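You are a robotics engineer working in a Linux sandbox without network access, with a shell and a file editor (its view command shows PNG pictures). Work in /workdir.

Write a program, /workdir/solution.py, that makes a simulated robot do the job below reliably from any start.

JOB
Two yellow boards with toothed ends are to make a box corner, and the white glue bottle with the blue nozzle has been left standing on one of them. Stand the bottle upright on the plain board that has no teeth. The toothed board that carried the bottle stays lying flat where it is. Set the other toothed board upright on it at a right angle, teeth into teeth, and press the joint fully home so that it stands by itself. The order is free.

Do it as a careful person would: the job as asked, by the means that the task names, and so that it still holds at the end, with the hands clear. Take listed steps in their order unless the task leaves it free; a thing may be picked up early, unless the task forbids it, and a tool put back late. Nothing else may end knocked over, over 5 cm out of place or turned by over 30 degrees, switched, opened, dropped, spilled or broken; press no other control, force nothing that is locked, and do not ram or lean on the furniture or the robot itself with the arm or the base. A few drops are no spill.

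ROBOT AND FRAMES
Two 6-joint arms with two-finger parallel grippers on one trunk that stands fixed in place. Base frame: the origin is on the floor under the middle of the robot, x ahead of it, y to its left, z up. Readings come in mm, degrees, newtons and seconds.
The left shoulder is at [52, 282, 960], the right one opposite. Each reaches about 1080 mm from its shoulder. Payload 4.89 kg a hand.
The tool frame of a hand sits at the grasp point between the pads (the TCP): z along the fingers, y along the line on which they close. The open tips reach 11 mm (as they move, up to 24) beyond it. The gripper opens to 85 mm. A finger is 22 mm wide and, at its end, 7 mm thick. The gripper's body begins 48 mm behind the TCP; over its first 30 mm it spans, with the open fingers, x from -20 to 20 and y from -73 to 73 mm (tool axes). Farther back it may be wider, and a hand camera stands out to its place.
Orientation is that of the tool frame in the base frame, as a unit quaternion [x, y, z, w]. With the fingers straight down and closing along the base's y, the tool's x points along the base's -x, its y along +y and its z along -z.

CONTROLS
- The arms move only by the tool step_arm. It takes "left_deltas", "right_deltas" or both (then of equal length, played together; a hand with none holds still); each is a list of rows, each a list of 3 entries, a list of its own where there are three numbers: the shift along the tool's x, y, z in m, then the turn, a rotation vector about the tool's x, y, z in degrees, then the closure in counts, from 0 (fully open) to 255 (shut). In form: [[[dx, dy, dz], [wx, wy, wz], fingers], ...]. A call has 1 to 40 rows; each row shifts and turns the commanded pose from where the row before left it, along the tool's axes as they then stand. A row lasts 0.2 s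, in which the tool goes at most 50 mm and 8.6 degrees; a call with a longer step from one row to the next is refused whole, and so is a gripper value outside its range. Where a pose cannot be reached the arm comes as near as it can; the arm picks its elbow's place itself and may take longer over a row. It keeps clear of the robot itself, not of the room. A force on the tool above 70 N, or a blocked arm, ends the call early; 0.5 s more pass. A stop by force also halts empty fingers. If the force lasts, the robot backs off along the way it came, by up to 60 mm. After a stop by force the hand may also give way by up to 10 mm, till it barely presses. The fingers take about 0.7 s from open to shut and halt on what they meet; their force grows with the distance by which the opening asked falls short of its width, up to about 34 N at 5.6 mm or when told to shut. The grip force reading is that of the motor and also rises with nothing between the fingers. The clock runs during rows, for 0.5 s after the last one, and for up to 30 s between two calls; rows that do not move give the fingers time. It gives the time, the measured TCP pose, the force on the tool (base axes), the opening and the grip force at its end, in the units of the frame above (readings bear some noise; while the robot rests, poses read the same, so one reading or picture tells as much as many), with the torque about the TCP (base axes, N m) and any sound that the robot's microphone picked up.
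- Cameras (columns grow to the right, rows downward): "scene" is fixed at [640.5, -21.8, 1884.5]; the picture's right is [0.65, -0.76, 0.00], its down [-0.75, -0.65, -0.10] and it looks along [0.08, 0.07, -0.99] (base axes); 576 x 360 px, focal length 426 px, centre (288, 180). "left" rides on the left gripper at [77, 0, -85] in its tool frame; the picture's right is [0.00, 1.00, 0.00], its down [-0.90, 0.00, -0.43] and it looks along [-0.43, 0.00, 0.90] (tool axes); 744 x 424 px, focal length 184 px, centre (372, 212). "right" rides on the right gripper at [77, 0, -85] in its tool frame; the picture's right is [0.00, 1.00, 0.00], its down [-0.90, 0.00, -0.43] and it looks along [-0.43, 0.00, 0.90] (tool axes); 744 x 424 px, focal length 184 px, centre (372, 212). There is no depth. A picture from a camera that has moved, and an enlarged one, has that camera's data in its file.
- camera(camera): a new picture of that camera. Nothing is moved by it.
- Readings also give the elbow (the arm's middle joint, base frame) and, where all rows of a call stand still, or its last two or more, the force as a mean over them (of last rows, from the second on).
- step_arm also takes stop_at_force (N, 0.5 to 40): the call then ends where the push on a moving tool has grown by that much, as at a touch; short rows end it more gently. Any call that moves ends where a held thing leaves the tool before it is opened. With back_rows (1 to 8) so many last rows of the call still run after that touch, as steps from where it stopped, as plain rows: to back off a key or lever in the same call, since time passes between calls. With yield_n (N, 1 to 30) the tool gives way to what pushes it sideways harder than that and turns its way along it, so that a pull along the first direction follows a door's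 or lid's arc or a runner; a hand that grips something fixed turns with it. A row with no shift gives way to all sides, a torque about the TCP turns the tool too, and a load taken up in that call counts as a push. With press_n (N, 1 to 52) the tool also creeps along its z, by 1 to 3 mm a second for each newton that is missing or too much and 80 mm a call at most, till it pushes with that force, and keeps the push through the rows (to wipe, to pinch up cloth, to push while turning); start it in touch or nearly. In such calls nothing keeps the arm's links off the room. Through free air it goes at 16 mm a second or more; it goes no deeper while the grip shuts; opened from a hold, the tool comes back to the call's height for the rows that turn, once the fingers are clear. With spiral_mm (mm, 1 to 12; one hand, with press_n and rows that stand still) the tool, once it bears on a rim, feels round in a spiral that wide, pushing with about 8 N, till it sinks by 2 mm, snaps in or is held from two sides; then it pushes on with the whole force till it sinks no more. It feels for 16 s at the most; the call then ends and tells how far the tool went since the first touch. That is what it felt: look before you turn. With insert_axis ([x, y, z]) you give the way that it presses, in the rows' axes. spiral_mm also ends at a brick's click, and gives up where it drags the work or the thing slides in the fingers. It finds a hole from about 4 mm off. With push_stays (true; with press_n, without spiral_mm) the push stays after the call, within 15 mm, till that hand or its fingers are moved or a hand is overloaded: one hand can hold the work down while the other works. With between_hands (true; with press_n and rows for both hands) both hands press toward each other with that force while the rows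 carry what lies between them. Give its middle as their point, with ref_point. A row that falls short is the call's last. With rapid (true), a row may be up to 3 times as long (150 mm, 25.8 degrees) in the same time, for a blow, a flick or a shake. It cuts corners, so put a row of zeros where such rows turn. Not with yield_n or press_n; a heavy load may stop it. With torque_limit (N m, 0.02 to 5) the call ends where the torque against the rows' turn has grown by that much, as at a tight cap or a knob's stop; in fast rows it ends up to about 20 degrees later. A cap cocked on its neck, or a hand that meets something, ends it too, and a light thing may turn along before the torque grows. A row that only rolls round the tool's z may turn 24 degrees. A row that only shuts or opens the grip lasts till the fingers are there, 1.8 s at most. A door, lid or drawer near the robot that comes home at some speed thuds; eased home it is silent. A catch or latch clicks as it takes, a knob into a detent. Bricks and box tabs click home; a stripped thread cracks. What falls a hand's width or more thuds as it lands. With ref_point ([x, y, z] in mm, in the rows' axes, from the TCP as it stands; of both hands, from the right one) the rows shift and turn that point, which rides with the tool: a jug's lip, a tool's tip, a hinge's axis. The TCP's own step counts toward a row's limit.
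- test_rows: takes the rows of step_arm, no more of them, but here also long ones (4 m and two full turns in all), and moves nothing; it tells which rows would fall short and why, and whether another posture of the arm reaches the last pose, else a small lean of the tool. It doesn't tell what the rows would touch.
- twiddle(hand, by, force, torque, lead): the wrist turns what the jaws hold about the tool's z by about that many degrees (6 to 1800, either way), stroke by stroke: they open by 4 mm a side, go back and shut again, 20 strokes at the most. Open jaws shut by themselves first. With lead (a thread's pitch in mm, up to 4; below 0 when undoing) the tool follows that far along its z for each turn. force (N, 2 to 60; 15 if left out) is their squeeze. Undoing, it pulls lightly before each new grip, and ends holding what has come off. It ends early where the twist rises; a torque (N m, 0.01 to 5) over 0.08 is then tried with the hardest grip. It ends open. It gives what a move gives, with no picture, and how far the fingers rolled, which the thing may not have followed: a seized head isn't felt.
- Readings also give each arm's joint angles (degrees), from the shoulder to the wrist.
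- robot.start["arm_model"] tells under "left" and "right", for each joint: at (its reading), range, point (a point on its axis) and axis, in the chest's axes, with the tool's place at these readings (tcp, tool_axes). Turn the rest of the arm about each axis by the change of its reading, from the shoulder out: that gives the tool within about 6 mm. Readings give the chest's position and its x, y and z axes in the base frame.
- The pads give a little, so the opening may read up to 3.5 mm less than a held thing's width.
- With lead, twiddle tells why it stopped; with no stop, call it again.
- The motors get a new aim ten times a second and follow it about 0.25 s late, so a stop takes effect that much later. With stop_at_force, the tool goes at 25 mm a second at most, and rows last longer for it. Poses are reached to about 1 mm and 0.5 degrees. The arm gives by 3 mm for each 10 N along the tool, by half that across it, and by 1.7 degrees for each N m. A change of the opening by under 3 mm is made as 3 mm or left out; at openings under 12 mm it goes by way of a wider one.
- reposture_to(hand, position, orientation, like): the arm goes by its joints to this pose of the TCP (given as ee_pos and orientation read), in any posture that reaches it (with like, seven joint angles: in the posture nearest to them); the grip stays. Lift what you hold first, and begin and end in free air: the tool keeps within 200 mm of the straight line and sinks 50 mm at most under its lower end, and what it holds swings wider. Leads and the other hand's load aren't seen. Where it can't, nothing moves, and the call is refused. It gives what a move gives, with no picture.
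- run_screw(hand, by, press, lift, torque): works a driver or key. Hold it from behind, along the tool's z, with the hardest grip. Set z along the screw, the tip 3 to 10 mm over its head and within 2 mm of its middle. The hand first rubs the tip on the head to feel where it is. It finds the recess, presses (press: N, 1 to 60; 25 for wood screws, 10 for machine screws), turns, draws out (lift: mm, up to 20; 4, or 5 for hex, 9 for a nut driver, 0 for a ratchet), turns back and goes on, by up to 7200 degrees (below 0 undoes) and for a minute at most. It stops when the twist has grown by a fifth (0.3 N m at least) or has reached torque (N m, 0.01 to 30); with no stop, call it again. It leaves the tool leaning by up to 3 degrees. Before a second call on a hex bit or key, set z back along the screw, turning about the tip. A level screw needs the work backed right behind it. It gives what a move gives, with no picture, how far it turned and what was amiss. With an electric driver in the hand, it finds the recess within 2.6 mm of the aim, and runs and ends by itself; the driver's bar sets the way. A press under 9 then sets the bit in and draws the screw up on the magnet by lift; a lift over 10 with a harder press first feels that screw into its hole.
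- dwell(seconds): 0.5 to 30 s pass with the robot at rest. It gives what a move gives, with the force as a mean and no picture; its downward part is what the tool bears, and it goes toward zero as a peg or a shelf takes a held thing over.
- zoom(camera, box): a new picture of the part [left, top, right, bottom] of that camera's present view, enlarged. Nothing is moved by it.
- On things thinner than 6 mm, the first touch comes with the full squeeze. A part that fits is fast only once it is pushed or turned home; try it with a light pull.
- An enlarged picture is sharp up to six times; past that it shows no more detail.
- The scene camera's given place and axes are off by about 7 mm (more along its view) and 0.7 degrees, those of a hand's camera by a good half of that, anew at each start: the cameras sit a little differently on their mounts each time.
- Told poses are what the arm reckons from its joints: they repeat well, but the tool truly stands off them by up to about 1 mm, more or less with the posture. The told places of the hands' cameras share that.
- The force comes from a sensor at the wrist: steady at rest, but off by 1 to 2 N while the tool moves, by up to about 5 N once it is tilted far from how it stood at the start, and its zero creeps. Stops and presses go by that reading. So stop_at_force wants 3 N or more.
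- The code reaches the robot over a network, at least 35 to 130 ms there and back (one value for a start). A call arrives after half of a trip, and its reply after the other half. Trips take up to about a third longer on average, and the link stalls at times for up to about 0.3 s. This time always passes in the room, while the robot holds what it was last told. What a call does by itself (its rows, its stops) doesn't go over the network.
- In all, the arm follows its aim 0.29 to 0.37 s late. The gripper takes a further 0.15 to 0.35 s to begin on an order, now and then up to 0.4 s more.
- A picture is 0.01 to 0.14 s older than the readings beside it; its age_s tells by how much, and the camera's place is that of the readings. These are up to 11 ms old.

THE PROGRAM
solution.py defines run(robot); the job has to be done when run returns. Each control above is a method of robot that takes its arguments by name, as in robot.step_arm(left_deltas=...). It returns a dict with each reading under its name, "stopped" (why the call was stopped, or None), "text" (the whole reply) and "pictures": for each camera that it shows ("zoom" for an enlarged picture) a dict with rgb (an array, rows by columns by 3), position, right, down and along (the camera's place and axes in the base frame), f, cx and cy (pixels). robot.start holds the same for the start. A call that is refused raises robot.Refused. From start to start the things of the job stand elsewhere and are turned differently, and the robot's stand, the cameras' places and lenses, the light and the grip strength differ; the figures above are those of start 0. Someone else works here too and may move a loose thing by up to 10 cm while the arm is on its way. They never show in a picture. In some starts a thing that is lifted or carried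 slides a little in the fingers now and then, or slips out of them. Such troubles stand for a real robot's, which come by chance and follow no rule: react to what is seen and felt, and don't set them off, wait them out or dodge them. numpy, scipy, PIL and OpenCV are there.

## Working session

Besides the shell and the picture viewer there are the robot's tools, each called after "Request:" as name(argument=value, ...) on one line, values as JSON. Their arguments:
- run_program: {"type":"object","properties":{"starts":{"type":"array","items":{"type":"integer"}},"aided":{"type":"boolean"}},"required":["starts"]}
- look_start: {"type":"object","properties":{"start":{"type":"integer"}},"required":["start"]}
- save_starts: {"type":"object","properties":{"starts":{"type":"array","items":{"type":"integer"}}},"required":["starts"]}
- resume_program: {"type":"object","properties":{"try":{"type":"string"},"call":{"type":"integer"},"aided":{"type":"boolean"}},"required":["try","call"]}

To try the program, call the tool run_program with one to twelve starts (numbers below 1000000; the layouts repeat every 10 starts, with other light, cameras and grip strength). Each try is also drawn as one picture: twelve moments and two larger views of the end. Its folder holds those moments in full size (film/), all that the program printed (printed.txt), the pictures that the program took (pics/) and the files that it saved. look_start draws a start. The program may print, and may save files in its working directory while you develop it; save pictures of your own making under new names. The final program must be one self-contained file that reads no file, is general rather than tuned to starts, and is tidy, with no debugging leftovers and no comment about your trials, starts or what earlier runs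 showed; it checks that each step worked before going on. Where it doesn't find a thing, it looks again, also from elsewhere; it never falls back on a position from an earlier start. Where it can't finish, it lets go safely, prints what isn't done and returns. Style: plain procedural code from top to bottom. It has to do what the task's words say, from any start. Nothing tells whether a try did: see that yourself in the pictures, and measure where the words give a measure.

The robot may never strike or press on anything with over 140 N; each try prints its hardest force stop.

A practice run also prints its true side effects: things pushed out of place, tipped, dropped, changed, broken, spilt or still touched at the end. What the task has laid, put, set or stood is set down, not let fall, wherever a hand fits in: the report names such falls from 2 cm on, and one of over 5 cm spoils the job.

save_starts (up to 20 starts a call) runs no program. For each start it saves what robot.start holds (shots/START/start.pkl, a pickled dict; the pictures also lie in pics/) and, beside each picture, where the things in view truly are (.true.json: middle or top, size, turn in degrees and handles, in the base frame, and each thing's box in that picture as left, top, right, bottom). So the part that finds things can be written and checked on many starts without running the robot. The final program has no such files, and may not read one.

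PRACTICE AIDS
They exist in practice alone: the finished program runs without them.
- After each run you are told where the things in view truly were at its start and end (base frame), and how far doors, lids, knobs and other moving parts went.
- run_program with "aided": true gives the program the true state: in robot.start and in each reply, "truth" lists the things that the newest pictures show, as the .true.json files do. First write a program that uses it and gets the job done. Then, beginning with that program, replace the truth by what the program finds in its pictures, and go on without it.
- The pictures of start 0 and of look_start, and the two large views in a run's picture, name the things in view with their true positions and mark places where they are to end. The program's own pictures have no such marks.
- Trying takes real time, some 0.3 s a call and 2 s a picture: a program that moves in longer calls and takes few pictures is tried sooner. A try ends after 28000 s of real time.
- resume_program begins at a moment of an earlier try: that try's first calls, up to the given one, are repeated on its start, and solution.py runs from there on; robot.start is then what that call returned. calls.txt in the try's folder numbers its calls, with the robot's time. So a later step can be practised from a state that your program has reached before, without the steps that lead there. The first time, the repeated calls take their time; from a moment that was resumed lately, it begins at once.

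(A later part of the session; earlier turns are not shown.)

```bash
cd /workdir && wc -l src/* && cat src/a_head.py src/b_edges.py
```

```text
   99 src/a_head.py
  163 src/b_edges.py
   71 src/c_search.py
   81 src/d_learn.py
   83 src/e_bottle.py
  108 src/f_arms.py
  134 src/g_find.py
  123 src/h_carry.py
  236 src/i_join.py
   14 src/j_run.py
 1112 total
"""Stand the glue bottle on the plain board and join the two toothed boards into a box corner.

The left hand moves the bottle and then watches the joint; the right hand stands the loose
board up and presses it in. Lengths are in mm and angles in degrees, in the base frame.
A pose is a pair (position, 3 x 3 matrix whose columns are the axes).
"""
import cv2
import numpy as np
from scipy.optimize import least_squares
from scipy.spatial.transform import Rotation

# The boards. A toothed board's frame sits in the middle of its row of teeth:
# x along the row (a tooth lies at the +x edge), y toward the tips, z across the thickness.
WIDTH, LENGTH, THICK = 165.1, 205.0, 19.05
TEETH, PITCH, DEPTH, PLAY = 13, 12.7, 19.05, 0.06
BACK = DEPTH / 2 - LENGTH

X, Y, UP = np.eye(3)


# ---------------------------------------------------------------- geometry

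def unit(v):
    return np.asarray(v, float) / np.linalg.norm(v)


def turn(degrees):
    """The rotation matrix of a rotation vector."""
    return Rotation.from_rotvec(np.radians(degrees)).as_matrix()


def turn_of(R):
    """The rotation vector of a rotation matrix."""
    return np.degrees(Rotation.from_matrix(R).as_rotvec())


def heading(azimuth):
    return turn(azimuth * UP) @ X


def azimuth_of(v):
    return np.degrees(np.arctan2(v[1], v[0]))


def level(v):
    return np.asarray(v, float) * [1, 1, 0]


def frame(z, x):
    """Axes with the given z, and with x as near to the given one as can be."""
    z = unit(z)
    x = unit(x - z * (x @ z))
    return np.column_stack([x, np.cross(z, x), z])


def lattice(axes, spans, step):
    """Shifts on a regular grid along the given axes, up to the span either way."""
    lines = [step * np.arange(-(span // step), span // step + 1) for span in spans]
    return np.stack([g.ravel() for g in np.meshgrid(*lines)], 1) @ np.array(axes, float)


def swung(pose, axis, angles, pivot=None):
    """A pose turned by each of the angles about an axis, through its own origin or through the pivot."""
    p, R = pose
    pivot = p if pivot is None else pivot
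    return [(pivot + turn(angle * axis) @ (p - pivot), turn(angle * axis) @ R) for angle in angles]


def board_shape(outline, blocks):
    """A board's edges (from a to b) and the solid blocks (low to high) that may hide them."""
    corners = np.array(outline, float)
    following = np.roll(corners, -1, axis=0)
    half = np.full(len(corners), THICK / 2)
    x0, x1, y0, y1 = np.array(blocks, float).T
    z = np.full(len(x0), THICK / 2)
    return {'a': np.vstack([np.c_[corners, half], np.c_[corners, -half], np.c_[corners, half]]),
            'b': np.vstack([np.c_[following, half], np.c_[following, -half], np.c_[corners, -half]]),
            'low': np.c_[x0, y0, -z], 'high': np.c_[x1, y1, z]}


def toothed_shape():
    root, tip, side = -DEPTH / 2, DEPTH / 2, WIDTH / 2
    outline = [(-side, root), (-side, BACK), (side, BACK)]
    blocks = [(-side, side, BACK, root)]
    for k in range(TEETH):
        x1 = side - k * PITCH - PLAY
        x0 = x1 - PITCH / 2 + 2 * PLAY
        outline += [(x1, root), (x1, tip), (x0, tip), (x0, root)]
        blocks.append((x0, x1, root - 1, tip))
    return board_shape(outline, blocks)


def plain_shape():
    x, y = WIDTH / 2, LENGTH / 2
    return board_shape([(-x, -y), (x, -y), (x, y), (-x, y)], [(-x, x, -y, y)])


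TOOTHED, PLAIN = toothed_shape(), plain_shape()


# ---------------------------------------------------------------- pictures and edges

def project(pic, points):
    d = np.asarray(points, float) - pic['position']
    depth = np.maximum(d @ pic['along'], 1e-3)
    return np.stack([pic['cx'] + pic['f'] * (d @ pic['right']) / depth,
                     pic['cy'] + pic['f'] * (d @ pic['down']) / depth], -1)


def ray(pic, uv):
    u, v = (np.asarray(uv) - [pic['cx'], pic['cy']]) / pic['f']
    return unit(pic['along'] + u * pic['right'] + v * pic['down'])


def in_sight(pic, uv):
    """Which pixels lie in the picture and clear of the hand's own fingers."""
    rows, columns = pic['rgb'].shape[:2]
    inside = (uv > 4).all(-1) & (uv[..., 0] < columns - 4) & (uv[..., 1] < rows - 4)
    if pic['camera'] == 'scene':
        return inside
    u, v = (uv[..., 0] - pic['cx']) / pic['f'], (uv[..., 1] - pic['cy']) / pic['f']
    return inside & ((v < 0.12) | (np.abs(u) > 0.48 + v))


def sample(image, uv):
    """The image's values at any array of pixel places."""
    places = (uv.reshape(-1, 2) - 0.5).astype(np.float32)
    count = len(places)
    places = np.vstack([places, np.zeros((-count % 1024, 2), np.float32)]).reshape(-1, 1024, 2)
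    values = cv2.remap(image, places, None, cv2.INTER_LINEAR, borderMode=cv2.BORDER_REPLICATE)
    return values.reshape(-1, *image.shape[2:])[:count].reshape(*uv.shape[:-1], *image.shape[2:])


def smooth(pic):
    if 'smooth' not in pic:
        pic['smooth'] = cv2.GaussianBlur(pic['rgb'].astype(np.float32), (0, 0), 0.8)
    return pic['smooth']


def edge_field(image, faint=0.02):
    """Cosine and sine of twice the gradient's direction, fading out where the edge is faint."""
    logs = np.log(image + 20)
    gx, gy = (cv2.Sobel(logs, cv2.CV_32F, dx, 1 - dx) / 8 for dx in (1, 0))
    xx, xy, yy = (gx * gx).sum(2), (gx * gy).sum(2), (gy * gy).sum(2)
    return np.dstack([xx - yy, 2 * xy]) / (xx + yy + faint ** 2)[..., None]


def hidden(eye, points, shape, pose):
    """Which points the board hides from the eye."""
    p, R = pose
    origin, way = (eye - p) @ R, (points - eye) @ R
    way = np.where(np.abs(way) < 1e-9, 1e-9, way)[:, None]
    t0, t1 = (shape['low'] + 0.03 - origin) / way, (shape['high'] - 0.03 - origin) / way
    near, far = np.minimum(t0, t1).max(2), np.maximum(t0, t1).min(2)
    return ((near < far) & (near < 1) & (far > 0)).any(1)


def seen_edges(pic, shape, pose, step, boards):
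    """Points on the edges in view: place and direction on the board, edge number, pixel, pixels per mm."""
    p, R = pose
    span = shape['b'] - shape['a']
    length = np.linalg.norm(span, axis=1)
    count = np.maximum(1, length // step).astype(int)
    edge = np.repeat(np.arange(len(span)), count)
    part = np.concatenate([(np.arange(n) + 0.5) / n - 0.5 for n in count])
    way = span[edge] / length[edge, None]
    local = shape['a'][edge] + span[edge] / 2 + (part * (length[edge] - 2))[:, None] * way
    points = local @ R.T + p
    uv = project(pic, points)
    seen = in_sight(pic, uv) & ((points - pic['position']) @ pic['along'] > 15)
    for board in boards:
        seen[seen] = ~hidden(pic['position'], points[seen], *board)
    tangent = (project(pic, points + 0.1 * way @ R.T) - uv) * 10
    return local[seen], way[seen], edge[seen], uv[seen], tangent[seen]


def lone_edges(pic, shape, pose, others, step=3.0):
    """Those edge points in view that have no parallel edge within three pixels."""
    boards = [(shape, pose), *others]
    sets = [seen_edges(pic, *board, step, boards) for board in boards]
    local, _, edge, uv, tangent = sets[0]
    lone = np.ones(len(uv), bool)
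    for k, (_, _, edge2, uv2, tangent2) in enumerate(sets):
        scale = np.linalg.norm(tangent2, axis=1) + 1e-9
        way = tangent2 / scale[:, None]
        normal = way[:, ::-1] * [-1, 1]
        along = np.abs(uv @ way.T - (uv2 * way).sum(1))
        across = np.abs(uv @ normal.T - (uv2 * normal).sum(1))
        parallel = np.abs(tangent @ way.T) > 0.8 * np.linalg.norm(tangent, axis=1)[:, None]
        foreign = (edge[:, None] != edge2) | (k > 0)
        lone &= ~((along < 0.8 * step * scale) & (across < 3) & parallel & foreign).any(1)
    return local[lone], uv[lone], tangent[lone]


def nearest_edges(pic, uv, tangent, reach):
    """Across each point: the normal, the pixel of the most likely edge in reach, and its weight."""
    tangent = tangent / (np.linalg.norm(tangent, axis=1, keepdims=True) + 1e-12)
    normal = tangent[:, ::-1] * [-1, 1]
    steps = np.arange(-reach - 1.5, reach + 1.51, 0.5)
    strip = (uv[:, None, None] + steps[:, None, None] * normal[:, None, None]
             + np.array([-1.5, 0, 1.5])[:, None] * tangent[:, None, None])
    profile = sample(smooth(pic), strip).mean(2)
    slope = np.linalg.norm(profile[:, 4:] - profile[:, :-4], axis=2)
    steps, inner = steps[3:-3], slope[:, 1:-1]
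    peak = (inner >= slope[:, :-2]) & (inner > slope[:, 2:])
    merit = peak * np.sqrt(inner) * np.exp(-0.5 * (steps / (0.7 * reach)) ** 2)
    best, each = merit.argmax(1), np.arange(len(uv))
    before, top, after = (slope[each, best + k] for k in range(3))
    offset = steps[best] + 0.25 * (before - after) / np.minimum(before - 2 * top + after, -1e-6)
    weight = np.clip((top - 4) / 16, 0, 1) * peak.any(1)
    return normal, uv + np.clip(offset, -reach, reach)[:, None] * normal, weight


def slide_board(pic, shape, poses, shifts, blur=1.0, others=()):
    """Among all the poses with all the shifts, the one for whose edges the picture gives most evidence."""
    if 'field' not in pic:
        pic['field'] = edge_field(smooth(pic))
    pixels = blur * pic['f'] / np.linalg.norm(poses[0][0] - pic['position'])
    field = cv2.GaussianBlur(pic['field'], (0, 0), max(0.6, pixels))
    field[[0, -1]] = field[:, [0, -1]] = 0
    best = (-np.inf, poses[0])
    for p, R in poses:
        local, _, _, _, tangent = seen_edges(pic, shape, (p, R), 6.0, [(shape, (p, R)), *others])
        if len(local) < 10:
            continue
        angle = 2 * np.arctan2(tangent[:, 0], -tangent[:, 1])
        found = sample(field, project(pic, local @ R.T + p + shifts[:, None]))
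        evidence = (found[..., 0] * np.cos(angle) + found[..., 1] * np.sin(angle) - 0.15).sum(1)
        if evidence.max() > best[0]:
            best = (evidence.max(), (p + shifts[evidence.argmax()], R))
    return best[1]


def fit_board(pic, shape, pose, doubt, reaches=(2, 1.5, 1, 0.5, 0.3), others=()):
    """Pull a board's edges onto those of the picture.

    doubt holds how far the pose may be off (three shifts, three turns).
    Gives the pose, the share of edge points that agree, and the pose's covariance.
    """
    p, R = pose
    prior = np.diag(1 / np.square(doubt, dtype=float))
    for reach in reaches:
        local, uv, tangent = lone_edges(pic, shape, (p, R), others)
        if len(local) < 30:
            return pose, 0.0, np.linalg.inv(prior)
        reach = max(1.5, reach * pic['f'] / np.linalg.norm(p - pic['position']))
        normal, found, weight = nearest_edges(pic, uv, tangent, reach)
        for k in range(5):
            points = local @ R.T + p
            uv = project(pic, points)
            miss = ((found - uv) * normal).sum(1)
            depth = (points - pic['position']) @ pic['along']
            outward = ((uv - [pic['cx'], pic['cy']]) * normal).sum(1)
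            rate = (pic['f'] * normal @ [pic['right'], pic['down']] - np.outer(outward, pic['along'])) / depth[:, None]
            rate = np.c_[rate, np.radians(np.cross(points - p, rate))]
            trust = weight / (1 + (miss / max(0.5, 0.6 * reach * 0.75 ** k)) ** 2) ** 2 / 4
            information = prior + rate.T @ (rate * trust[:, None])
            drift = np.r_[p - pose[0], turn_of(R @ pose[1].T)]
            step = np.linalg.solve(information, rate.T @ (trust * miss) - prior @ drift)
            p, R = p + step[:3], turn(step[3:]) @ R
    return (p, R), np.mean((np.abs(miss) < 0.8) & (weight > 0.15)), np.linalg.inv(information)
```

```bash
cd /workdir && cat src/c_search.py src/d_learn.py src/e_bottle.py
```

```text
# ---------------------------------------------------------------- searching the bench

CELL = 2.0
SEARCH_X, SEARCH_Y = np.arange(400, 1150, CELL), np.arange(-650, 800, CELL)


def from_above(pic, height):
    """The picture laid out on a level plane (rows along y, columns along x), and where it is seen."""
    x, y = np.meshgrid(SEARCH_X, SEARCH_Y)
    uv = project(pic, np.dstack([x, y, np.full(x.shape, height)]))
    image = sample(pic['rgb'].astype(np.float32), uv)
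    return image, cv2.erode(in_sight(pic, uv).astype(np.float32), np.ones((7, 7)))


def stencil_axes(azimuth, radius):
    """Distances along and across a direction, for each cell of a square stencil."""
    x, y = np.meshgrid(*[CELL * np.arange(-(radius // CELL), radius // CELL + 1)] * 2)
    c, s, _ = heading(azimuth)
    return c * x + s * y, c * y - s * x


def spread(image, stencil):
    return cv2.filter2D(image, -1, stencil.astype(np.float32), borderType=cv2.BORDER_CONSTANT)


def peaks(scores, azimuths, height, count, apart):
    """The best places in a stack of score maps, as (score, position, azimuth); apart: along and across."""
    best, which = scores.max(0), scores.argmax(0)
    found = []
    for _ in range(count):
        row, column = np.unravel_index(best.argmax(), best.shape)
        azimuth = float(azimuths[which[row, column]])
        found.append((best[row, column], np.array([SEARCH_X[column], SEARCH_Y[row], height]), azimuth))
        cv2.ellipse(best, (int(column), int(row)), [int(a / CELL) for a in apart], azimuth, 0, 360, -1.0, -1)
    return found


def rows_of_teeth(pic, top):
    """Places where the picture has stripes of the teeth's pitch and extent."""
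    image, seen = from_above(pic, top)
    grey = np.log(image.mean(2) + 20)
    ripple = (grey - cv2.GaussianBlur(grey, (0, 0), PITCH / CELL / 2.5)) * seen
    azimuths, scores = np.arange(0, 180, 6), []
    for azimuth in azimuths:
        along, across = stencil_axes(azimuth, 86)
        window = (np.abs(along) < WIDTH / 2) & (np.abs(across) < DEPTH / 2)
        window = window / window.sum()
        phase = 2 * np.pi * along / PITCH
        wave = np.hypot(spread(ripple, window * np.cos(phase)), spread(ripple, window * np.sin(phase)))
        scores.append(wave / np.sqrt(np.abs(spread(ripple ** 2, window)) + 0.04 ** 2))
    return peaks(np.array(scores), azimuths, top - THICK / 2, 3, (190, 28))


def plain_outlines(pic, top):
    """Places where the picture has the four sides of a board's top."""
    image, seen = from_above(pic, top)
    field = edge_field(cv2.GaussianBlur(image, (0, 0), 0.7), 0.012)
    field = cv2.GaussianBlur(field * seen[..., None], (0, 0), 1.2)
    azimuths, scores = np.arange(0, 180, 3), []
    for azimuth in azimuths:
        score = 1.0
        for normal, distance, length in ((azimuth, WIDTH / 2, LENGTH), (azimuth + 90, LENGTH / 2, WIDTH)):
            across, along = stencil_axes(normal, length / 2)
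            line = (np.abs(across) < CELL) & (np.abs(along) < length / 2)
            side = np.maximum(spread(field @ heading(2 * normal)[:2].astype(np.float32), line / line.sum()), 0) + 0.03
            cells = np.round(heading(normal)[1::-1] * distance / CELL).astype(int)
            score = score * np.roll(side, cells, (0, 1)) * np.roll(side, -cells, (0, 1))
        scores.append(score ** 0.25)
    return peaks(np.array(scores), azimuths, top - THICK / 2, 7, (50, 50))


# ---------------------------------------------------------------- hand cameras' mounts and the boards' poses

# One Kalman filter holds, six numbers each, the error of both hand cameras on their mounts
# and the poses of both toothed boards. Seeing a board from several sides sorts these apart.
SLOT = {name: slice(6 * k, 6 * k + 6) for k, name in enumerate(('left', 'right', 'flat', 'loose'))}
KNOWN = {}


def forget_everything():
    KNOWN.clear()
    KNOWN.update(left=np.zeros(6), right=np.zeros(6), scene=np.zeros(6), covariance=np.zeros((24, 24)))
    for hand in ('left', 'right'):
        KNOWN['covariance'][SLOT[hand], SLOT[hand]] = np.diag(np.square([4, 4, 7, 0.45, 0.45, 0.45]))


def corrected(pic):
    """Give the picture its camera's place and axes as they are now known."""
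    position, axes = pic.setdefault('told', (pic['position'], np.column_stack([pic['right'], pic['down'], pic['along']])))
    error = KNOWN[pic['camera']]
    pic['position'] = position + axes @ error[:3]
    pic['right'], pic['down'], pic['along'] = (axes @ turn(error[3:])).T
    return pic


def lay_anew(name, pose):
    """Take a board as lying level somewhere near this pose, whatever was known of it."""
    p, R = pose
    KNOWN[name] = (p, frame(UP * np.sign(R[2, 2]), R[:, 0]))
    covariance = KNOWN['covariance']
    covariance[SLOT[name]] = covariance[:, SLOT[name]] = 0
    covariance[SLOT[name], SLOT[name]] = np.diag(np.square([40, 40, 40, 0.08, 0.08, 10]))


def learn(name, pic, pose, scatter):
    """Work one sighting of a lying board into the filter."""
    axes = np.column_stack([pic['right'], pic['down'], pic['along']])
    rate = np.zeros((6, 24))
    rate[:, SLOT[name]] = np.eye(6)
    lever = np.radians(np.cross(pose[0] - pic['position'], axes.T).T)
    rate[:, SLOT[pic['camera']]] = np.block([[-axes, lever], [np.zeros((3, 3)), -axes]])
    covariance = KNOWN['covariance']
    for _ in range(2):
        surprise = np.r_[pose[0] - KNOWN[name][0], turn_of(pose[1] @ KNOWN[name][1].T)]
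        expected = rate @ covariance @ rate.T + scatter + np.diag(np.square([0.7] * 3 + [0.15] * 3))
        if surprise @ np.linalg.solve(expected, surprise) < 40:
            break
        lay_anew(name, pose)
    else:
        return
    gain = covariance @ rate.T @ np.linalg.inv(expected)
    change = gain @ surprise
    covariance -= gain @ expected @ gain.T
    for key, slot in SLOT.items():
        if key in ('left', 'right'):
            KNOWN[key] = KNOWN[key] + change[slot]
        elif key in KNOWN:
            KNOWN[key] = (KNOWN[key][0] + change[slot][:3], turn(change[slot][3:]) @ KNOWN[key][1])


def match_lying(pic, guesses, span, swing):
    """The best fit of a lying toothed board near any of the guesses: pose, share of agreeing edges, covariance."""
    fits = []
    for guess in guesses:
        poses = swung(guess, UP, np.arange(-swing, swing + 0.1, 1.5))
        pose = slide_board(pic, TOOTHED, poses, lattice([X, Y], [span, span], 2), 1.3)
        pose = slide_board(pic, TOOTHED, swung(pose, UP, (-0.8, 0, 0.8)), lattice([X, Y, UP], [9, 9, 12], 1.5))
        fits.append(fit_board(pic, TOOTHED, pose, [10, 10, 10, 1.5, 1.5, 3], (2.5, 2, 1.5, 1, 0.5)))
    note('   shares', [round(float(fit[1]), 2) for fit in fits])  #dev
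    return max(fits, key=lambda fit: fit[1])


def turned_over(pose):
    """A toothed board in the same outline with its other face up, teeth and gaps changing places."""
    return pose[0], pose[1] * [-1, 1, -1]


def toothed_guesses(position, azimuth):
    """The four ways a toothed board can lie with its teeth in this row."""
    poses = [(position, frame(UP, way * heading(azimuth))) for way in (1, -1)]
    return poses + [turned_over(pose) for pose in poses]

# ---------------------------------------------------------------- seeing the bottle

# Its blue cap and nozzle as rings (height over the foot, radius), its body as ovals (height, two half axes).
BLUE_PARTS = [[(133, 13.3), (149, 14.2), (152.4, 7.1)], [(152.4, 7.1), (175, 3.2)]]
BODY = [(3, 32, 20), (95, 33, 21), (112, 27, 19), (130, 13, 13)]
CAP_HEIGHT = 148
INSET = 1.2  # pixels by which a patch's outline lies inside the thing's true edge
CIRCLE = np.array([heading(a) for a in range(0, 360, 10)])


def blue_patches(pic):
    """The outlines of the deep blue patches of a picture."""
    red, green, blue = np.moveaxis(smooth(pic), 2, 0)
    rest = (red + green) / 2
    mask = ((blue - rest) / (blue + rest + 30) > 0.12) & (green < 0.8 * blue)
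    outlines = cv2.findContours(mask.astype(np.uint8), cv2.RETR_EXTERNAL, cv2.CHAIN_APPROX_NONE)[0]
    return [outline[:, 0] + 0.5 for outline in outlines if len(outline) >= 14]


def blue_gaps(pic, outline, foot):
    """How many pixels each point of an outline lies outside the silhouette of the cap and nozzle."""
    normals = np.vstack([CIRCLE, CIRCLE @ turn(5 * UP)])[:, :2].T
    parts = [project(pic, foot + np.vstack([r * CIRCLE + h * UP for h, r in part])) for part in BLUE_PARTS]
    return np.minimum(*[(outline @ normals - (rings @ normals).max(0)).max(1) for rings in parts]) + INSET


def foot_by_size(pic, outline):
    """A rough foot of the bottle, from the direction and the width of its cap."""
    width = min(cv2.minAreaRect(outline.astype(np.float32))[1]) + 2 * INSET
    way = ray(pic, outline.mean(0))
    return pic['position'] + way * pic['f'] * 28.4 / width / (way @ pic['along']) - CAP_HEIGHT * UP


def fit_blue(views, foot, doubt):
    """The foot, near a guess, that explains blue outlines given as (picture, outline); and the misfit.

    The misfit is 1 where the outlines are as far off as can be put up with.
    """
    views = [(pic, outline[outline[:, 1] > 2]) for pic, outline in views]

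    def misses(place):
        gaps = [blue_gaps(pic, outline, place) * np.sqrt(min(1, 25 / len(outline))) for pic, outline in views]
        return np.concatenate([*gaps, (place - foot) / doubt])

    fits = [least_squares(misses, start, max_nfev=40) for start in (foot, foot_by_size(*views[-1]))]
    place = min(fits, key=lambda fit: fit.cost).x
    pixels = [pic['f'] / np.linalg.norm(place + CAP_HEIGHT * UP - pic['position']) for pic, _ in views]
    return place, max(np.sqrt(np.mean(blue_gaps(pic, outline, place) ** 2)) / (1 + 1.5 * scale)
                      for (pic, outline), scale in zip(views, pixels))


def spot_bottle(pic, floor):
    """The foot of the bottle, if the picture shows it upright at about this height; and its view."""
    best = (1, None, None)
    for outline in blue_patches(pic):
        way = ray(pic, outline.mean(0))
        reach = (floor + CAP_HEIGHT - pic['position'][2]) / min(way[2], -1e-3)
        foot = pic['position'] + reach * way - CAP_HEIGHT * UP
        on_bench = SEARCH_X[0] < foot[0] < SEARCH_X[-1] and SEARCH_Y[0] < foot[1] < SEARCH_Y[-1]
        if on_bench and np.linalg.norm(foot_by_size(pic, outline) - foot) < 0.4 * reach:
            foot, misfit = fit_blue([(pic, outline)], foot, [50, 50, 1])
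            if misfit < best[0]:
                best = (misfit, foot, (pic, outline))
    return best[1:]


def bottle_azimuth(pics, foot):
    """The direction of the bottle's long side, from its body's outline."""
    oval = np.sign(CIRCLE) * np.abs(CIRCLE) ** 0.7
    body = np.vstack([oval * [a, b, 0] + h * UP for h, a, b in BODY])
    azimuths = np.arange(0, 180, 5)
    scores = np.zeros(len(azimuths))
    for pic in pics:
        field = cv2.GaussianBlur(edge_field(smooth(pic), 0.05), (0, 0), 1.5)
        for k, azimuth in enumerate(azimuths):
            hull = cv2.convexHull(project(pic, foot + body @ turn(azimuth * UP).T).astype(np.float32))[:, 0]
            side = np.roll(hull, -1, axis=0) - hull
            angle, length = 2 * np.arctan2(side[:, 0], -side[:, 1]), np.linalg.norm(side, axis=1)
            found = sample(field, hull + np.linspace(0.1, 0.9, 5)[:, None, None] * side).mean(0)
            scores[k] += np.average(found[:, 0] * np.cos(angle) + found[:, 1] * np.sin(angle), weights=length)
    return float(azimuths[scores.argmax()])
```

```bash
cd /workdir && cat src/f_arms.py src/g_find.py src/h_carry.py
```

```text
# ---------------------------------------------------------------- arms and cameras

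OPEN, WIDE, AJAR, SHUT = 0, 105, 150, 255
NOW = {}


def note(*words):  #dev
    with open('log.txt', 'a') as log:  #dev
        print('%6.1f' % NOW['time_s'], *[np.round(w, 2).tolist() if isinstance(w, (np.ndarray, float)) else w for w in words], file=log)  #dev
#dev
#dev
def take_in(reply):
    """Keep a reply's readings, and follow by ear whether the joint has snapped home."""
    NOW.update(reply)
    for line in reply['text'].splitlines():
        if line.startswith('heard:'):
            note(line)  #dev
            for word in line.replace(',', ' ').split():
                NOW['snapped'] = {'snap': True, 'pop': False}.get(word, NOW['snapped'])
    return reply


def begin(robot):
    NOW.clear()
    NOW.update(snapped=False, grip={'left': OPEN, 'right': OPEN}, lens={})
    take_in(robot.start)
    forget_everything()
    for hand in ('left', 'right'):
        pic, (p, R) = robot.start['pictures'][hand], tool(hand)
        NOW['lens'][hand] = {**{key: pic[key] @ R for key in ('right', 'down', 'along')},
                             'position': (pic['position'] - p) @ R}


def tool(hand):
    return np.array(NOW[hand + '_ee_pos'], float), Rotation.from_quat(NOW[hand + '_orientation']).as_matrix()


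def opening(hand):
    return NOW[hand + '_gripper_width']


def move(robot, hand, *poses, grip=None, pace=35, swing=7, rest=1, **options):
    """Take the tool through the poses, at most pace mm and swing degrees a row. True if it arrived."""
    if grip is not None:
        NOW['grip'][hand] = grip
    grip = NOW['grip'][hand]
    p, R = tool(hand)
    rows = []
    for goal, axes in poses:
        twist = turn_of(R.T @ axes)
        count = int(max(1, np.ceil(np.linalg.norm(goal - p) / pace), np.ceil(np.linalg.norm(twist) / swing)))
        for k in range(count):
            shift = (goal - p) @ R @ turn(twist * k / count) / count / 1000
            rows.append([shift.tolist(), (twist / count).tolist(), grip])
        p, R = goal, axes
    rows += [[[0, 0, 0], [0, 0, 0], grip]] * rest
    for first in range(0, len(rows), 40):
        if take_in(robot.step_arm(**{hand + '_deltas': rows[first:first + 40]}, **options))['stopped']:
            break
    reached, axes = tool(hand)
    note('move', hand, reached, 'off', reached - p, turn_of(axes @ R.T), 'F', NOW[hand + '_ft_force'], 'w', opening(hand), (NOW['stopped'] or '')[:110])  #dev
    return not NOW['stopped'] and np.linalg.norm(reached - p) < 6 and np.linalg.norm(turn_of(axes @ R.T)) < 3


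def nudge(robot, hand, shift, **options):
    p, R = tool(hand)
    return move(robot, hand, (p + shift, R), **options)


def fingers(robot, hand, grip):
    move(robot, hand, grip=grip)


def carried(pose, before, after):
    """Where a held thing is once the tool has gone from one pose to another."""
    Q = after[1] @ before[1].T
    return after[0] + Q @ (pose[0] - before[0]), Q @ pose[1]


def leaning(azimuth, tilt, camera_side):
    """Tool axes: fingers tilted from straight down toward an azimuth, the camera ahead (1) or behind (-1)."""
    ahead, tilt = heading(azimuth), np.radians(tilt)
    return frame(np.sin(tilt) * ahead - np.cos(tilt) * UP, camera_side * (np.cos(tilt) * ahead + np.sin(tilt) * UP))


def look(robot, camera):
    return corrected({**take_in(robot.camera(camera=camera))['pictures'][camera], 'camera': camera})


def look_closer(robot, hand, points):
    """An enlarged picture from a hand's camera of the part of its view that holds these points."""
    p, R = tool(hand)
    wide = {key: R @ value for key, value in NOW['lens'][hand].items()}
    wide['position'] += p
    wide = corrected({**robot.start['pictures'][hand], **wide, 'camera': hand})
    uv, size = project(wide, points), np.array(wide['rgb'].shape[1::-1])
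    low = np.clip(uv.min(0) - 3, 0, size - 40)
    high = np.clip(uv.max(0) + 3, low + 40, size)
    reply = take_in(robot.zoom(camera=hand, box=[int(value) for value in (*low, *high)]))
    return corrected({**reply['pictures']['zoom'], 'camera': hand})


def corners(pose, low, high):
    """The corners of a box given in a pose's own axes."""
    return pose[0] + np.array([(x, y, z) for x in (low[0], high[0]) for y in (low[1], high[1])
                               for z in (low[2], high[2])]) @ pose[1].T


# ---------------------------------------------------------------- finding the things

# Poses from which each hand overlooks the bench: its usual one, then others to look again from.
OUTLOOKS = {
    'left': [(np.array(p, float), leaning(azimuth, tilt, -1)) for p, azimuth, tilt in
             [((600, 220, 1230), 0, 22), ((680, 370, 1200), 0, 12), ((560, 130, 1240), -15, 28)]],
    'right': [(np.array(p, float), leaning(azimuth, tilt, -1)) for p, azimuth, tilt in
              [((620, -250, 1200), 0, 25), ((700, -340, 1200), 0, 15), ((560, -200, 1230), 15, 28)]]}
WORK_HEIGHTS = (890, 870, 910, 850, 930)


def board_top():
    """The height of a lying board's upper face."""
    return KNOWN['flat'][0][2] + THICK / 2


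def middle(pose):
    """A toothed board's pose, moved from its teeth to its middle."""
    return pose[0] + pose[1][:, 1] * (BACK + LENGTH / 2), pose[1]


def inside(pose, point):
    """How far a point lies inside the outline of a lying board with this middle (below 0: outside)."""
    room = [WIDTH / 2, LENGTH / 2] - np.abs((point - pose[0]) @ pose[1])[:2]
    return room.min() if room.max() > 0 else -np.linalg.norm(room)


def look_at_board(robot, hand, poses, margin):
    boxes = [corners(pose, [-WIDTH / 2 - margin, BACK - margin, -THICK], [WIDTH / 2 + margin, DEPTH + margin, THICK])
             for pose in poses]
    return look_closer(robot, hand, np.vstack(boxes))


def sight(robot, hand, name):
    """Measure a lying toothed board again where it was last seen. True if it is there."""
    pic = look_at_board(robot, hand, [KNOWN[name]], 12)
    pose, share, scatter = match_lying(pic, [KNOWN[name], turned_over(KNOWN[name])], 16, 1.5)
    if share > 0.6:
        learn(name, pic, pose, scatter)
    note('sight', hand, name, share, pose[0], 'est', KNOWN[name][0], azimuth_of(KNOWN[name][1][:, 1]), pose[1][2, 2], 'mount', KNOWN[hand])  #dev
    return share > 0.6


def search(robot, hand, name, wide, top, is_it):
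    """Search a picture for the lying toothed board that passes the test. True if it is found."""
    for score, position, azimuth in rows_of_teeth(wide, top):
        guesses = [guess for guess in toothed_guesses(position, azimuth) if is_it(guess)]
        if score < 0.25 or not guesses:
            continue
        pic = look_at_board(robot, hand, guesses, 15)
        pose, share, scatter = match_lying(pic, guesses, 20, 4.5)
        note('search', hand, name, float(score), position, share, pose[0], azimuth_of(pose[1][:, 1]), pose[1][2, 2])  #dev
        if share > 0.6 and abs(pose[1][2, 2]) > 0.99:
            lay_anew(name, pose)
            learn(name, pic, pose, scatter)
            return True
    return False


def find_carrier(robot):
    """Find the toothed board on which the bottle stands; it is the one that stays flat."""
    for outlook in OUTLOOKS['left']:
        move(robot, 'left', outlook)
        wide = look(robot, 'left')
        for top in WORK_HEIGHTS:
            foot, _ = spot_bottle(wide, top)
            note('first spot', foot)  #dev
            if foot is not None and search(robot, 'left', 'flat', wide, top, lambda pose: inside(middle(pose), foot) > -45):
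                return True
    return False


def find_loose(robot):
    """Find the other toothed board, lying anywhere on the bench."""
    for outlook in OUTLOOKS['right']:
        move(robot, 'right', outlook)
        if 'loose' in KNOWN and sight(robot, 'right', 'loose'):
            return True
        flat = KNOWN['flat'][0]
        if search(robot, 'right', 'loose', look(robot, 'right'), board_top(),
                  lambda pose: np.linalg.norm(pose[0] - flat) > 25):
            return True
    return False


def match_plain(robot, hand, guess):
    """The plain board's pose near a guess, and the share of its edges that agree."""
    height = (board_top() - THICK / 2) * UP
    guess, reach = (level(guess[0]) + height, guess[1]), np.array([WIDTH / 2 + 25, LENGTH / 2 + 25, THICK])
    pic = look_closer(robot, hand, corners(guess, -reach, reach))
    pose = slide_board(pic, PLAIN, swung(guess, UP, range(-4, 5)), lattice([X, Y], [20, 20], 2), 1.3)
    pose, share, _ = fit_board(pic, PLAIN, pose, [8, 8, 5, 0.5, 0.5, 2], (3, 2, 1.5, 1))
    note('plain', hand, guess[0], '->', pose[0], azimuth_of(pose[1][:, 1]), share)  #dev
    return (level(pose[0]) + height, frame(UP, pose[1][:, 0])), share


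def see_plain(robot, hand, last):
    """The plain board as this hand's camera sees it now, or None. last: where it was, if known."""
    if last is not None:
        pose, share = match_plain(robot, hand, last)
        if share > 0.55:
            return pose
    toothed = [middle(KNOWN[name]) for name in ('flat', 'loose') if name in KNOWN]
    best, best_share = None, 0.6
    for camera, count in ((hand, 2), ('scene', 1)):
        places = [(position, turn(azimuth * UP)) for _, position, azimuth in plain_outlines(look(robot, camera), board_top())
                  if all(inside(board, position) < -50 for board in toothed)]
        for guess in places[:count]:
            pose, share = match_plain(robot, hand, guess)
            if share > best_share:
                best, best_share = pose, share
            if share > 0.8:
                return best
    return best


def see_bottle(robot):
    """The foot of the standing bottle and the left camera's view of it, or None twice."""
    floor = board_top() - THICK / 4
    foot, _ = spot_bottle(look(robot, 'left'), floor)
    if foot is None:
        return None, None
    return spot_bottle(look_closer(robot, 'left', corners((foot, np.eye(3)), [-45, -45, -15], [45, 45, 195])), floor)


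def see_bottle_near(robot, foot, doubt):
    """The bottle's foot from a close look at where it should be, or None."""
    pic = look(robot, 'left')
    fits = [fit_blue([(pic, outline)], foot, doubt) for outline in blue_patches(pic)
            if np.linalg.norm(foot_by_size(pic, outline) - foot) < 90]
    foot, misfit = min(fits, key=lambda fit: fit[1], default=(None, np.inf))
    note('bottle', foot, float(misfit))  #dev
    return foot if misfit < 1 else None


# ---------------------------------------------------------------- moving the bottle

LEFT_SHOULDER = np.array([52, 282, 960.0])
GRIP_HEIGHT, SHORT_OF_MIDDLE, CLEARANCE = 72, 6, 12


def handy_azimuth(point):
    """Where the left hand best points when it lies low near this point."""
    return azimuth_of(point - LEFT_SHOULDER) - 72


def bottle_grip(foot, azimuth, back=0):
    """The tool's pose around the bottle's body, or so far back from it."""
    R = leaning(azimuth, 70, 1)
    return foot + GRIP_HEIGHT * UP - SHORT_OF_MIDDLE * heading(azimuth) - back * R[:, 2], R


def side_to_take(views, foot):
    """The handiest azimuth from which the fingers close squarely on the bottle."""
    long_side = bottle_azimuth([pic for pic, _ in views], foot)
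    return long_side + 90 * round((handy_azimuth(foot) - long_side) / 90)


def set_down(robot, hand):
    """If the fingers are shut on something, lower it until it touches down."""
    if NOW['grip'][hand] == SHUT and opening(hand) > 10:
        nudge(robot, hand, -48 * UP, pace=3, stop_at_force=4)


def take_bottle(robot, foot, first):
    """Measure the bottle from a second side, come in on it step by step and grip it. True if it is held."""
    azimuth = side_to_take([first], foot)
    move(robot, 'left', (foot - 120 * heading(azimuth) + 290 * UP, leaning(azimuth, 30, 1)), grip=OPEN)
    sight(robot, 'left', 'flat')
    foot, second = see_bottle(robot)
    if foot is None:
        return False
    views = [(corrected(pic), outline) for pic, outline in (first, second)]
    foot, misfit = fit_blue(views, foot, [30, 30, 30])
    note('two views', foot, float(misfit))  #dev
    if misfit > 1:
        return False
    azimuth, on_bench = side_to_take(views, foot), foot[2] < board_top() - THICK / 2
    far, R = bottle_grip(foot, azimuth, 170)
    move(robot, 'left', (far + 130 * UP, R), (far + 30 * UP, R))
    sight(robot, 'left', 'flat')
    foot = level(foot) + (board_top() - THICK * on_bench) * UP
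    for back, leeway in ((None, 30), (75, 20), (0, 9)):
        if back is not None and not move(robot, 'left', bottle_grip(foot, azimuth, back), pace=20):
            return False
        seen = see_bottle_near(robot, foot, [30, 30, 1])
        if seen is None or np.linalg.norm(seen - foot) > leeway:
            return False
        foot = seen
    fingers(robot, 'left', SHUT)
    return 30 < opening('left') < 75


def firm_ground(foot, plain):
    """Whether the bottle would keep standing if it were set down here, and not tip over a board's edge."""
    room = max(inside(board, foot) for board in (plain, middle(KNOWN['flat'])))
    return room > 16 or room < -36 or foot[2] < board_top() - 14


def carry_bottle(robot, plain):
    """Carry the gripped bottle low to the middle of the plain board, or until it has slid in the fingers."""
    slid, checked = np.zeros(3), False
    for _ in range(40):
        p, R = tool('left')
        azimuth = azimuth_of(R[:, 2])
        seat = p + SHORT_OF_MIDDLE * heading(azimuth) - GRIP_HEIGHT * UP
        foot = see_bottle_near(robot, seat + slid, [20, 20, 20])
        if foot is None or opening('left') < 12:
            return
        slid, way, rise = foot - seat, level(plain[0] - foot), board_top() + CLEARANCE - foot[2]
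        distance = np.linalg.norm(way)
        if np.linalg.norm(slid) > 18 and firm_ground(foot, plain):
            return
        if distance < 10:
            seen = None if checked else see_plain(robot, 'right', plain)
            if seen is None or np.linalg.norm(seen[0] - plain[0]) < 25:
                return
            plain, checked = seen, True
        elif rise > 4:
            nudge(robot, 'left', rise * UP, pace=12)
        else:
            part = 1 / np.ceil(distance / 35)
            Q = turn(part * np.clip(handy_azimuth(plain[0]) - azimuth, -distance / 4, distance / 4) * UP)
            move(robot, 'left', (foot + part * way + Q @ (p - foot) + rise * UP, Q @ R), pace=12)


def leave_bottle(robot):
    """Set the bottle down, open the left hand and draw it back and up."""
    set_down(robot, 'left')
    fingers(robot, 'left', OPEN)
    p, R = tool('left')
    if p[2] < board_top() + 250:
        back = p - 110 * R[:, 2]
        move(robot, 'left', (back, R), (level(back) + (board_top() + 330) * UP, R), pace=30)


def move_bottle(robot, plain):
    """See to it that the bottle stands well inside the plain board. Gives that board's pose, or None."""
    blind = 0
    for _ in range(12):
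        move(robot, 'left', OUTLOOKS['left'][blind % 3])
        if not sight(robot, 'left', 'flat'):
            search(robot, 'left', 'flat', look(robot, 'left'), board_top(),
                   lambda pose: np.linalg.norm(pose[0] - KNOWN['flat'][0]) < 120)
        plain = see_plain(robot, 'left', plain)
        foot, view = see_bottle(robot)
        note('survey', None if plain is None else plain[0], foot)  #dev
        if plain is None or foot is None:
            blind += 1
        elif inside(plain, foot) > 45:
            return plain
        else:
            if take_bottle(robot, foot, view):
                carry_bottle(robot, plain)
            leave_bottle(robot)
    return None
```

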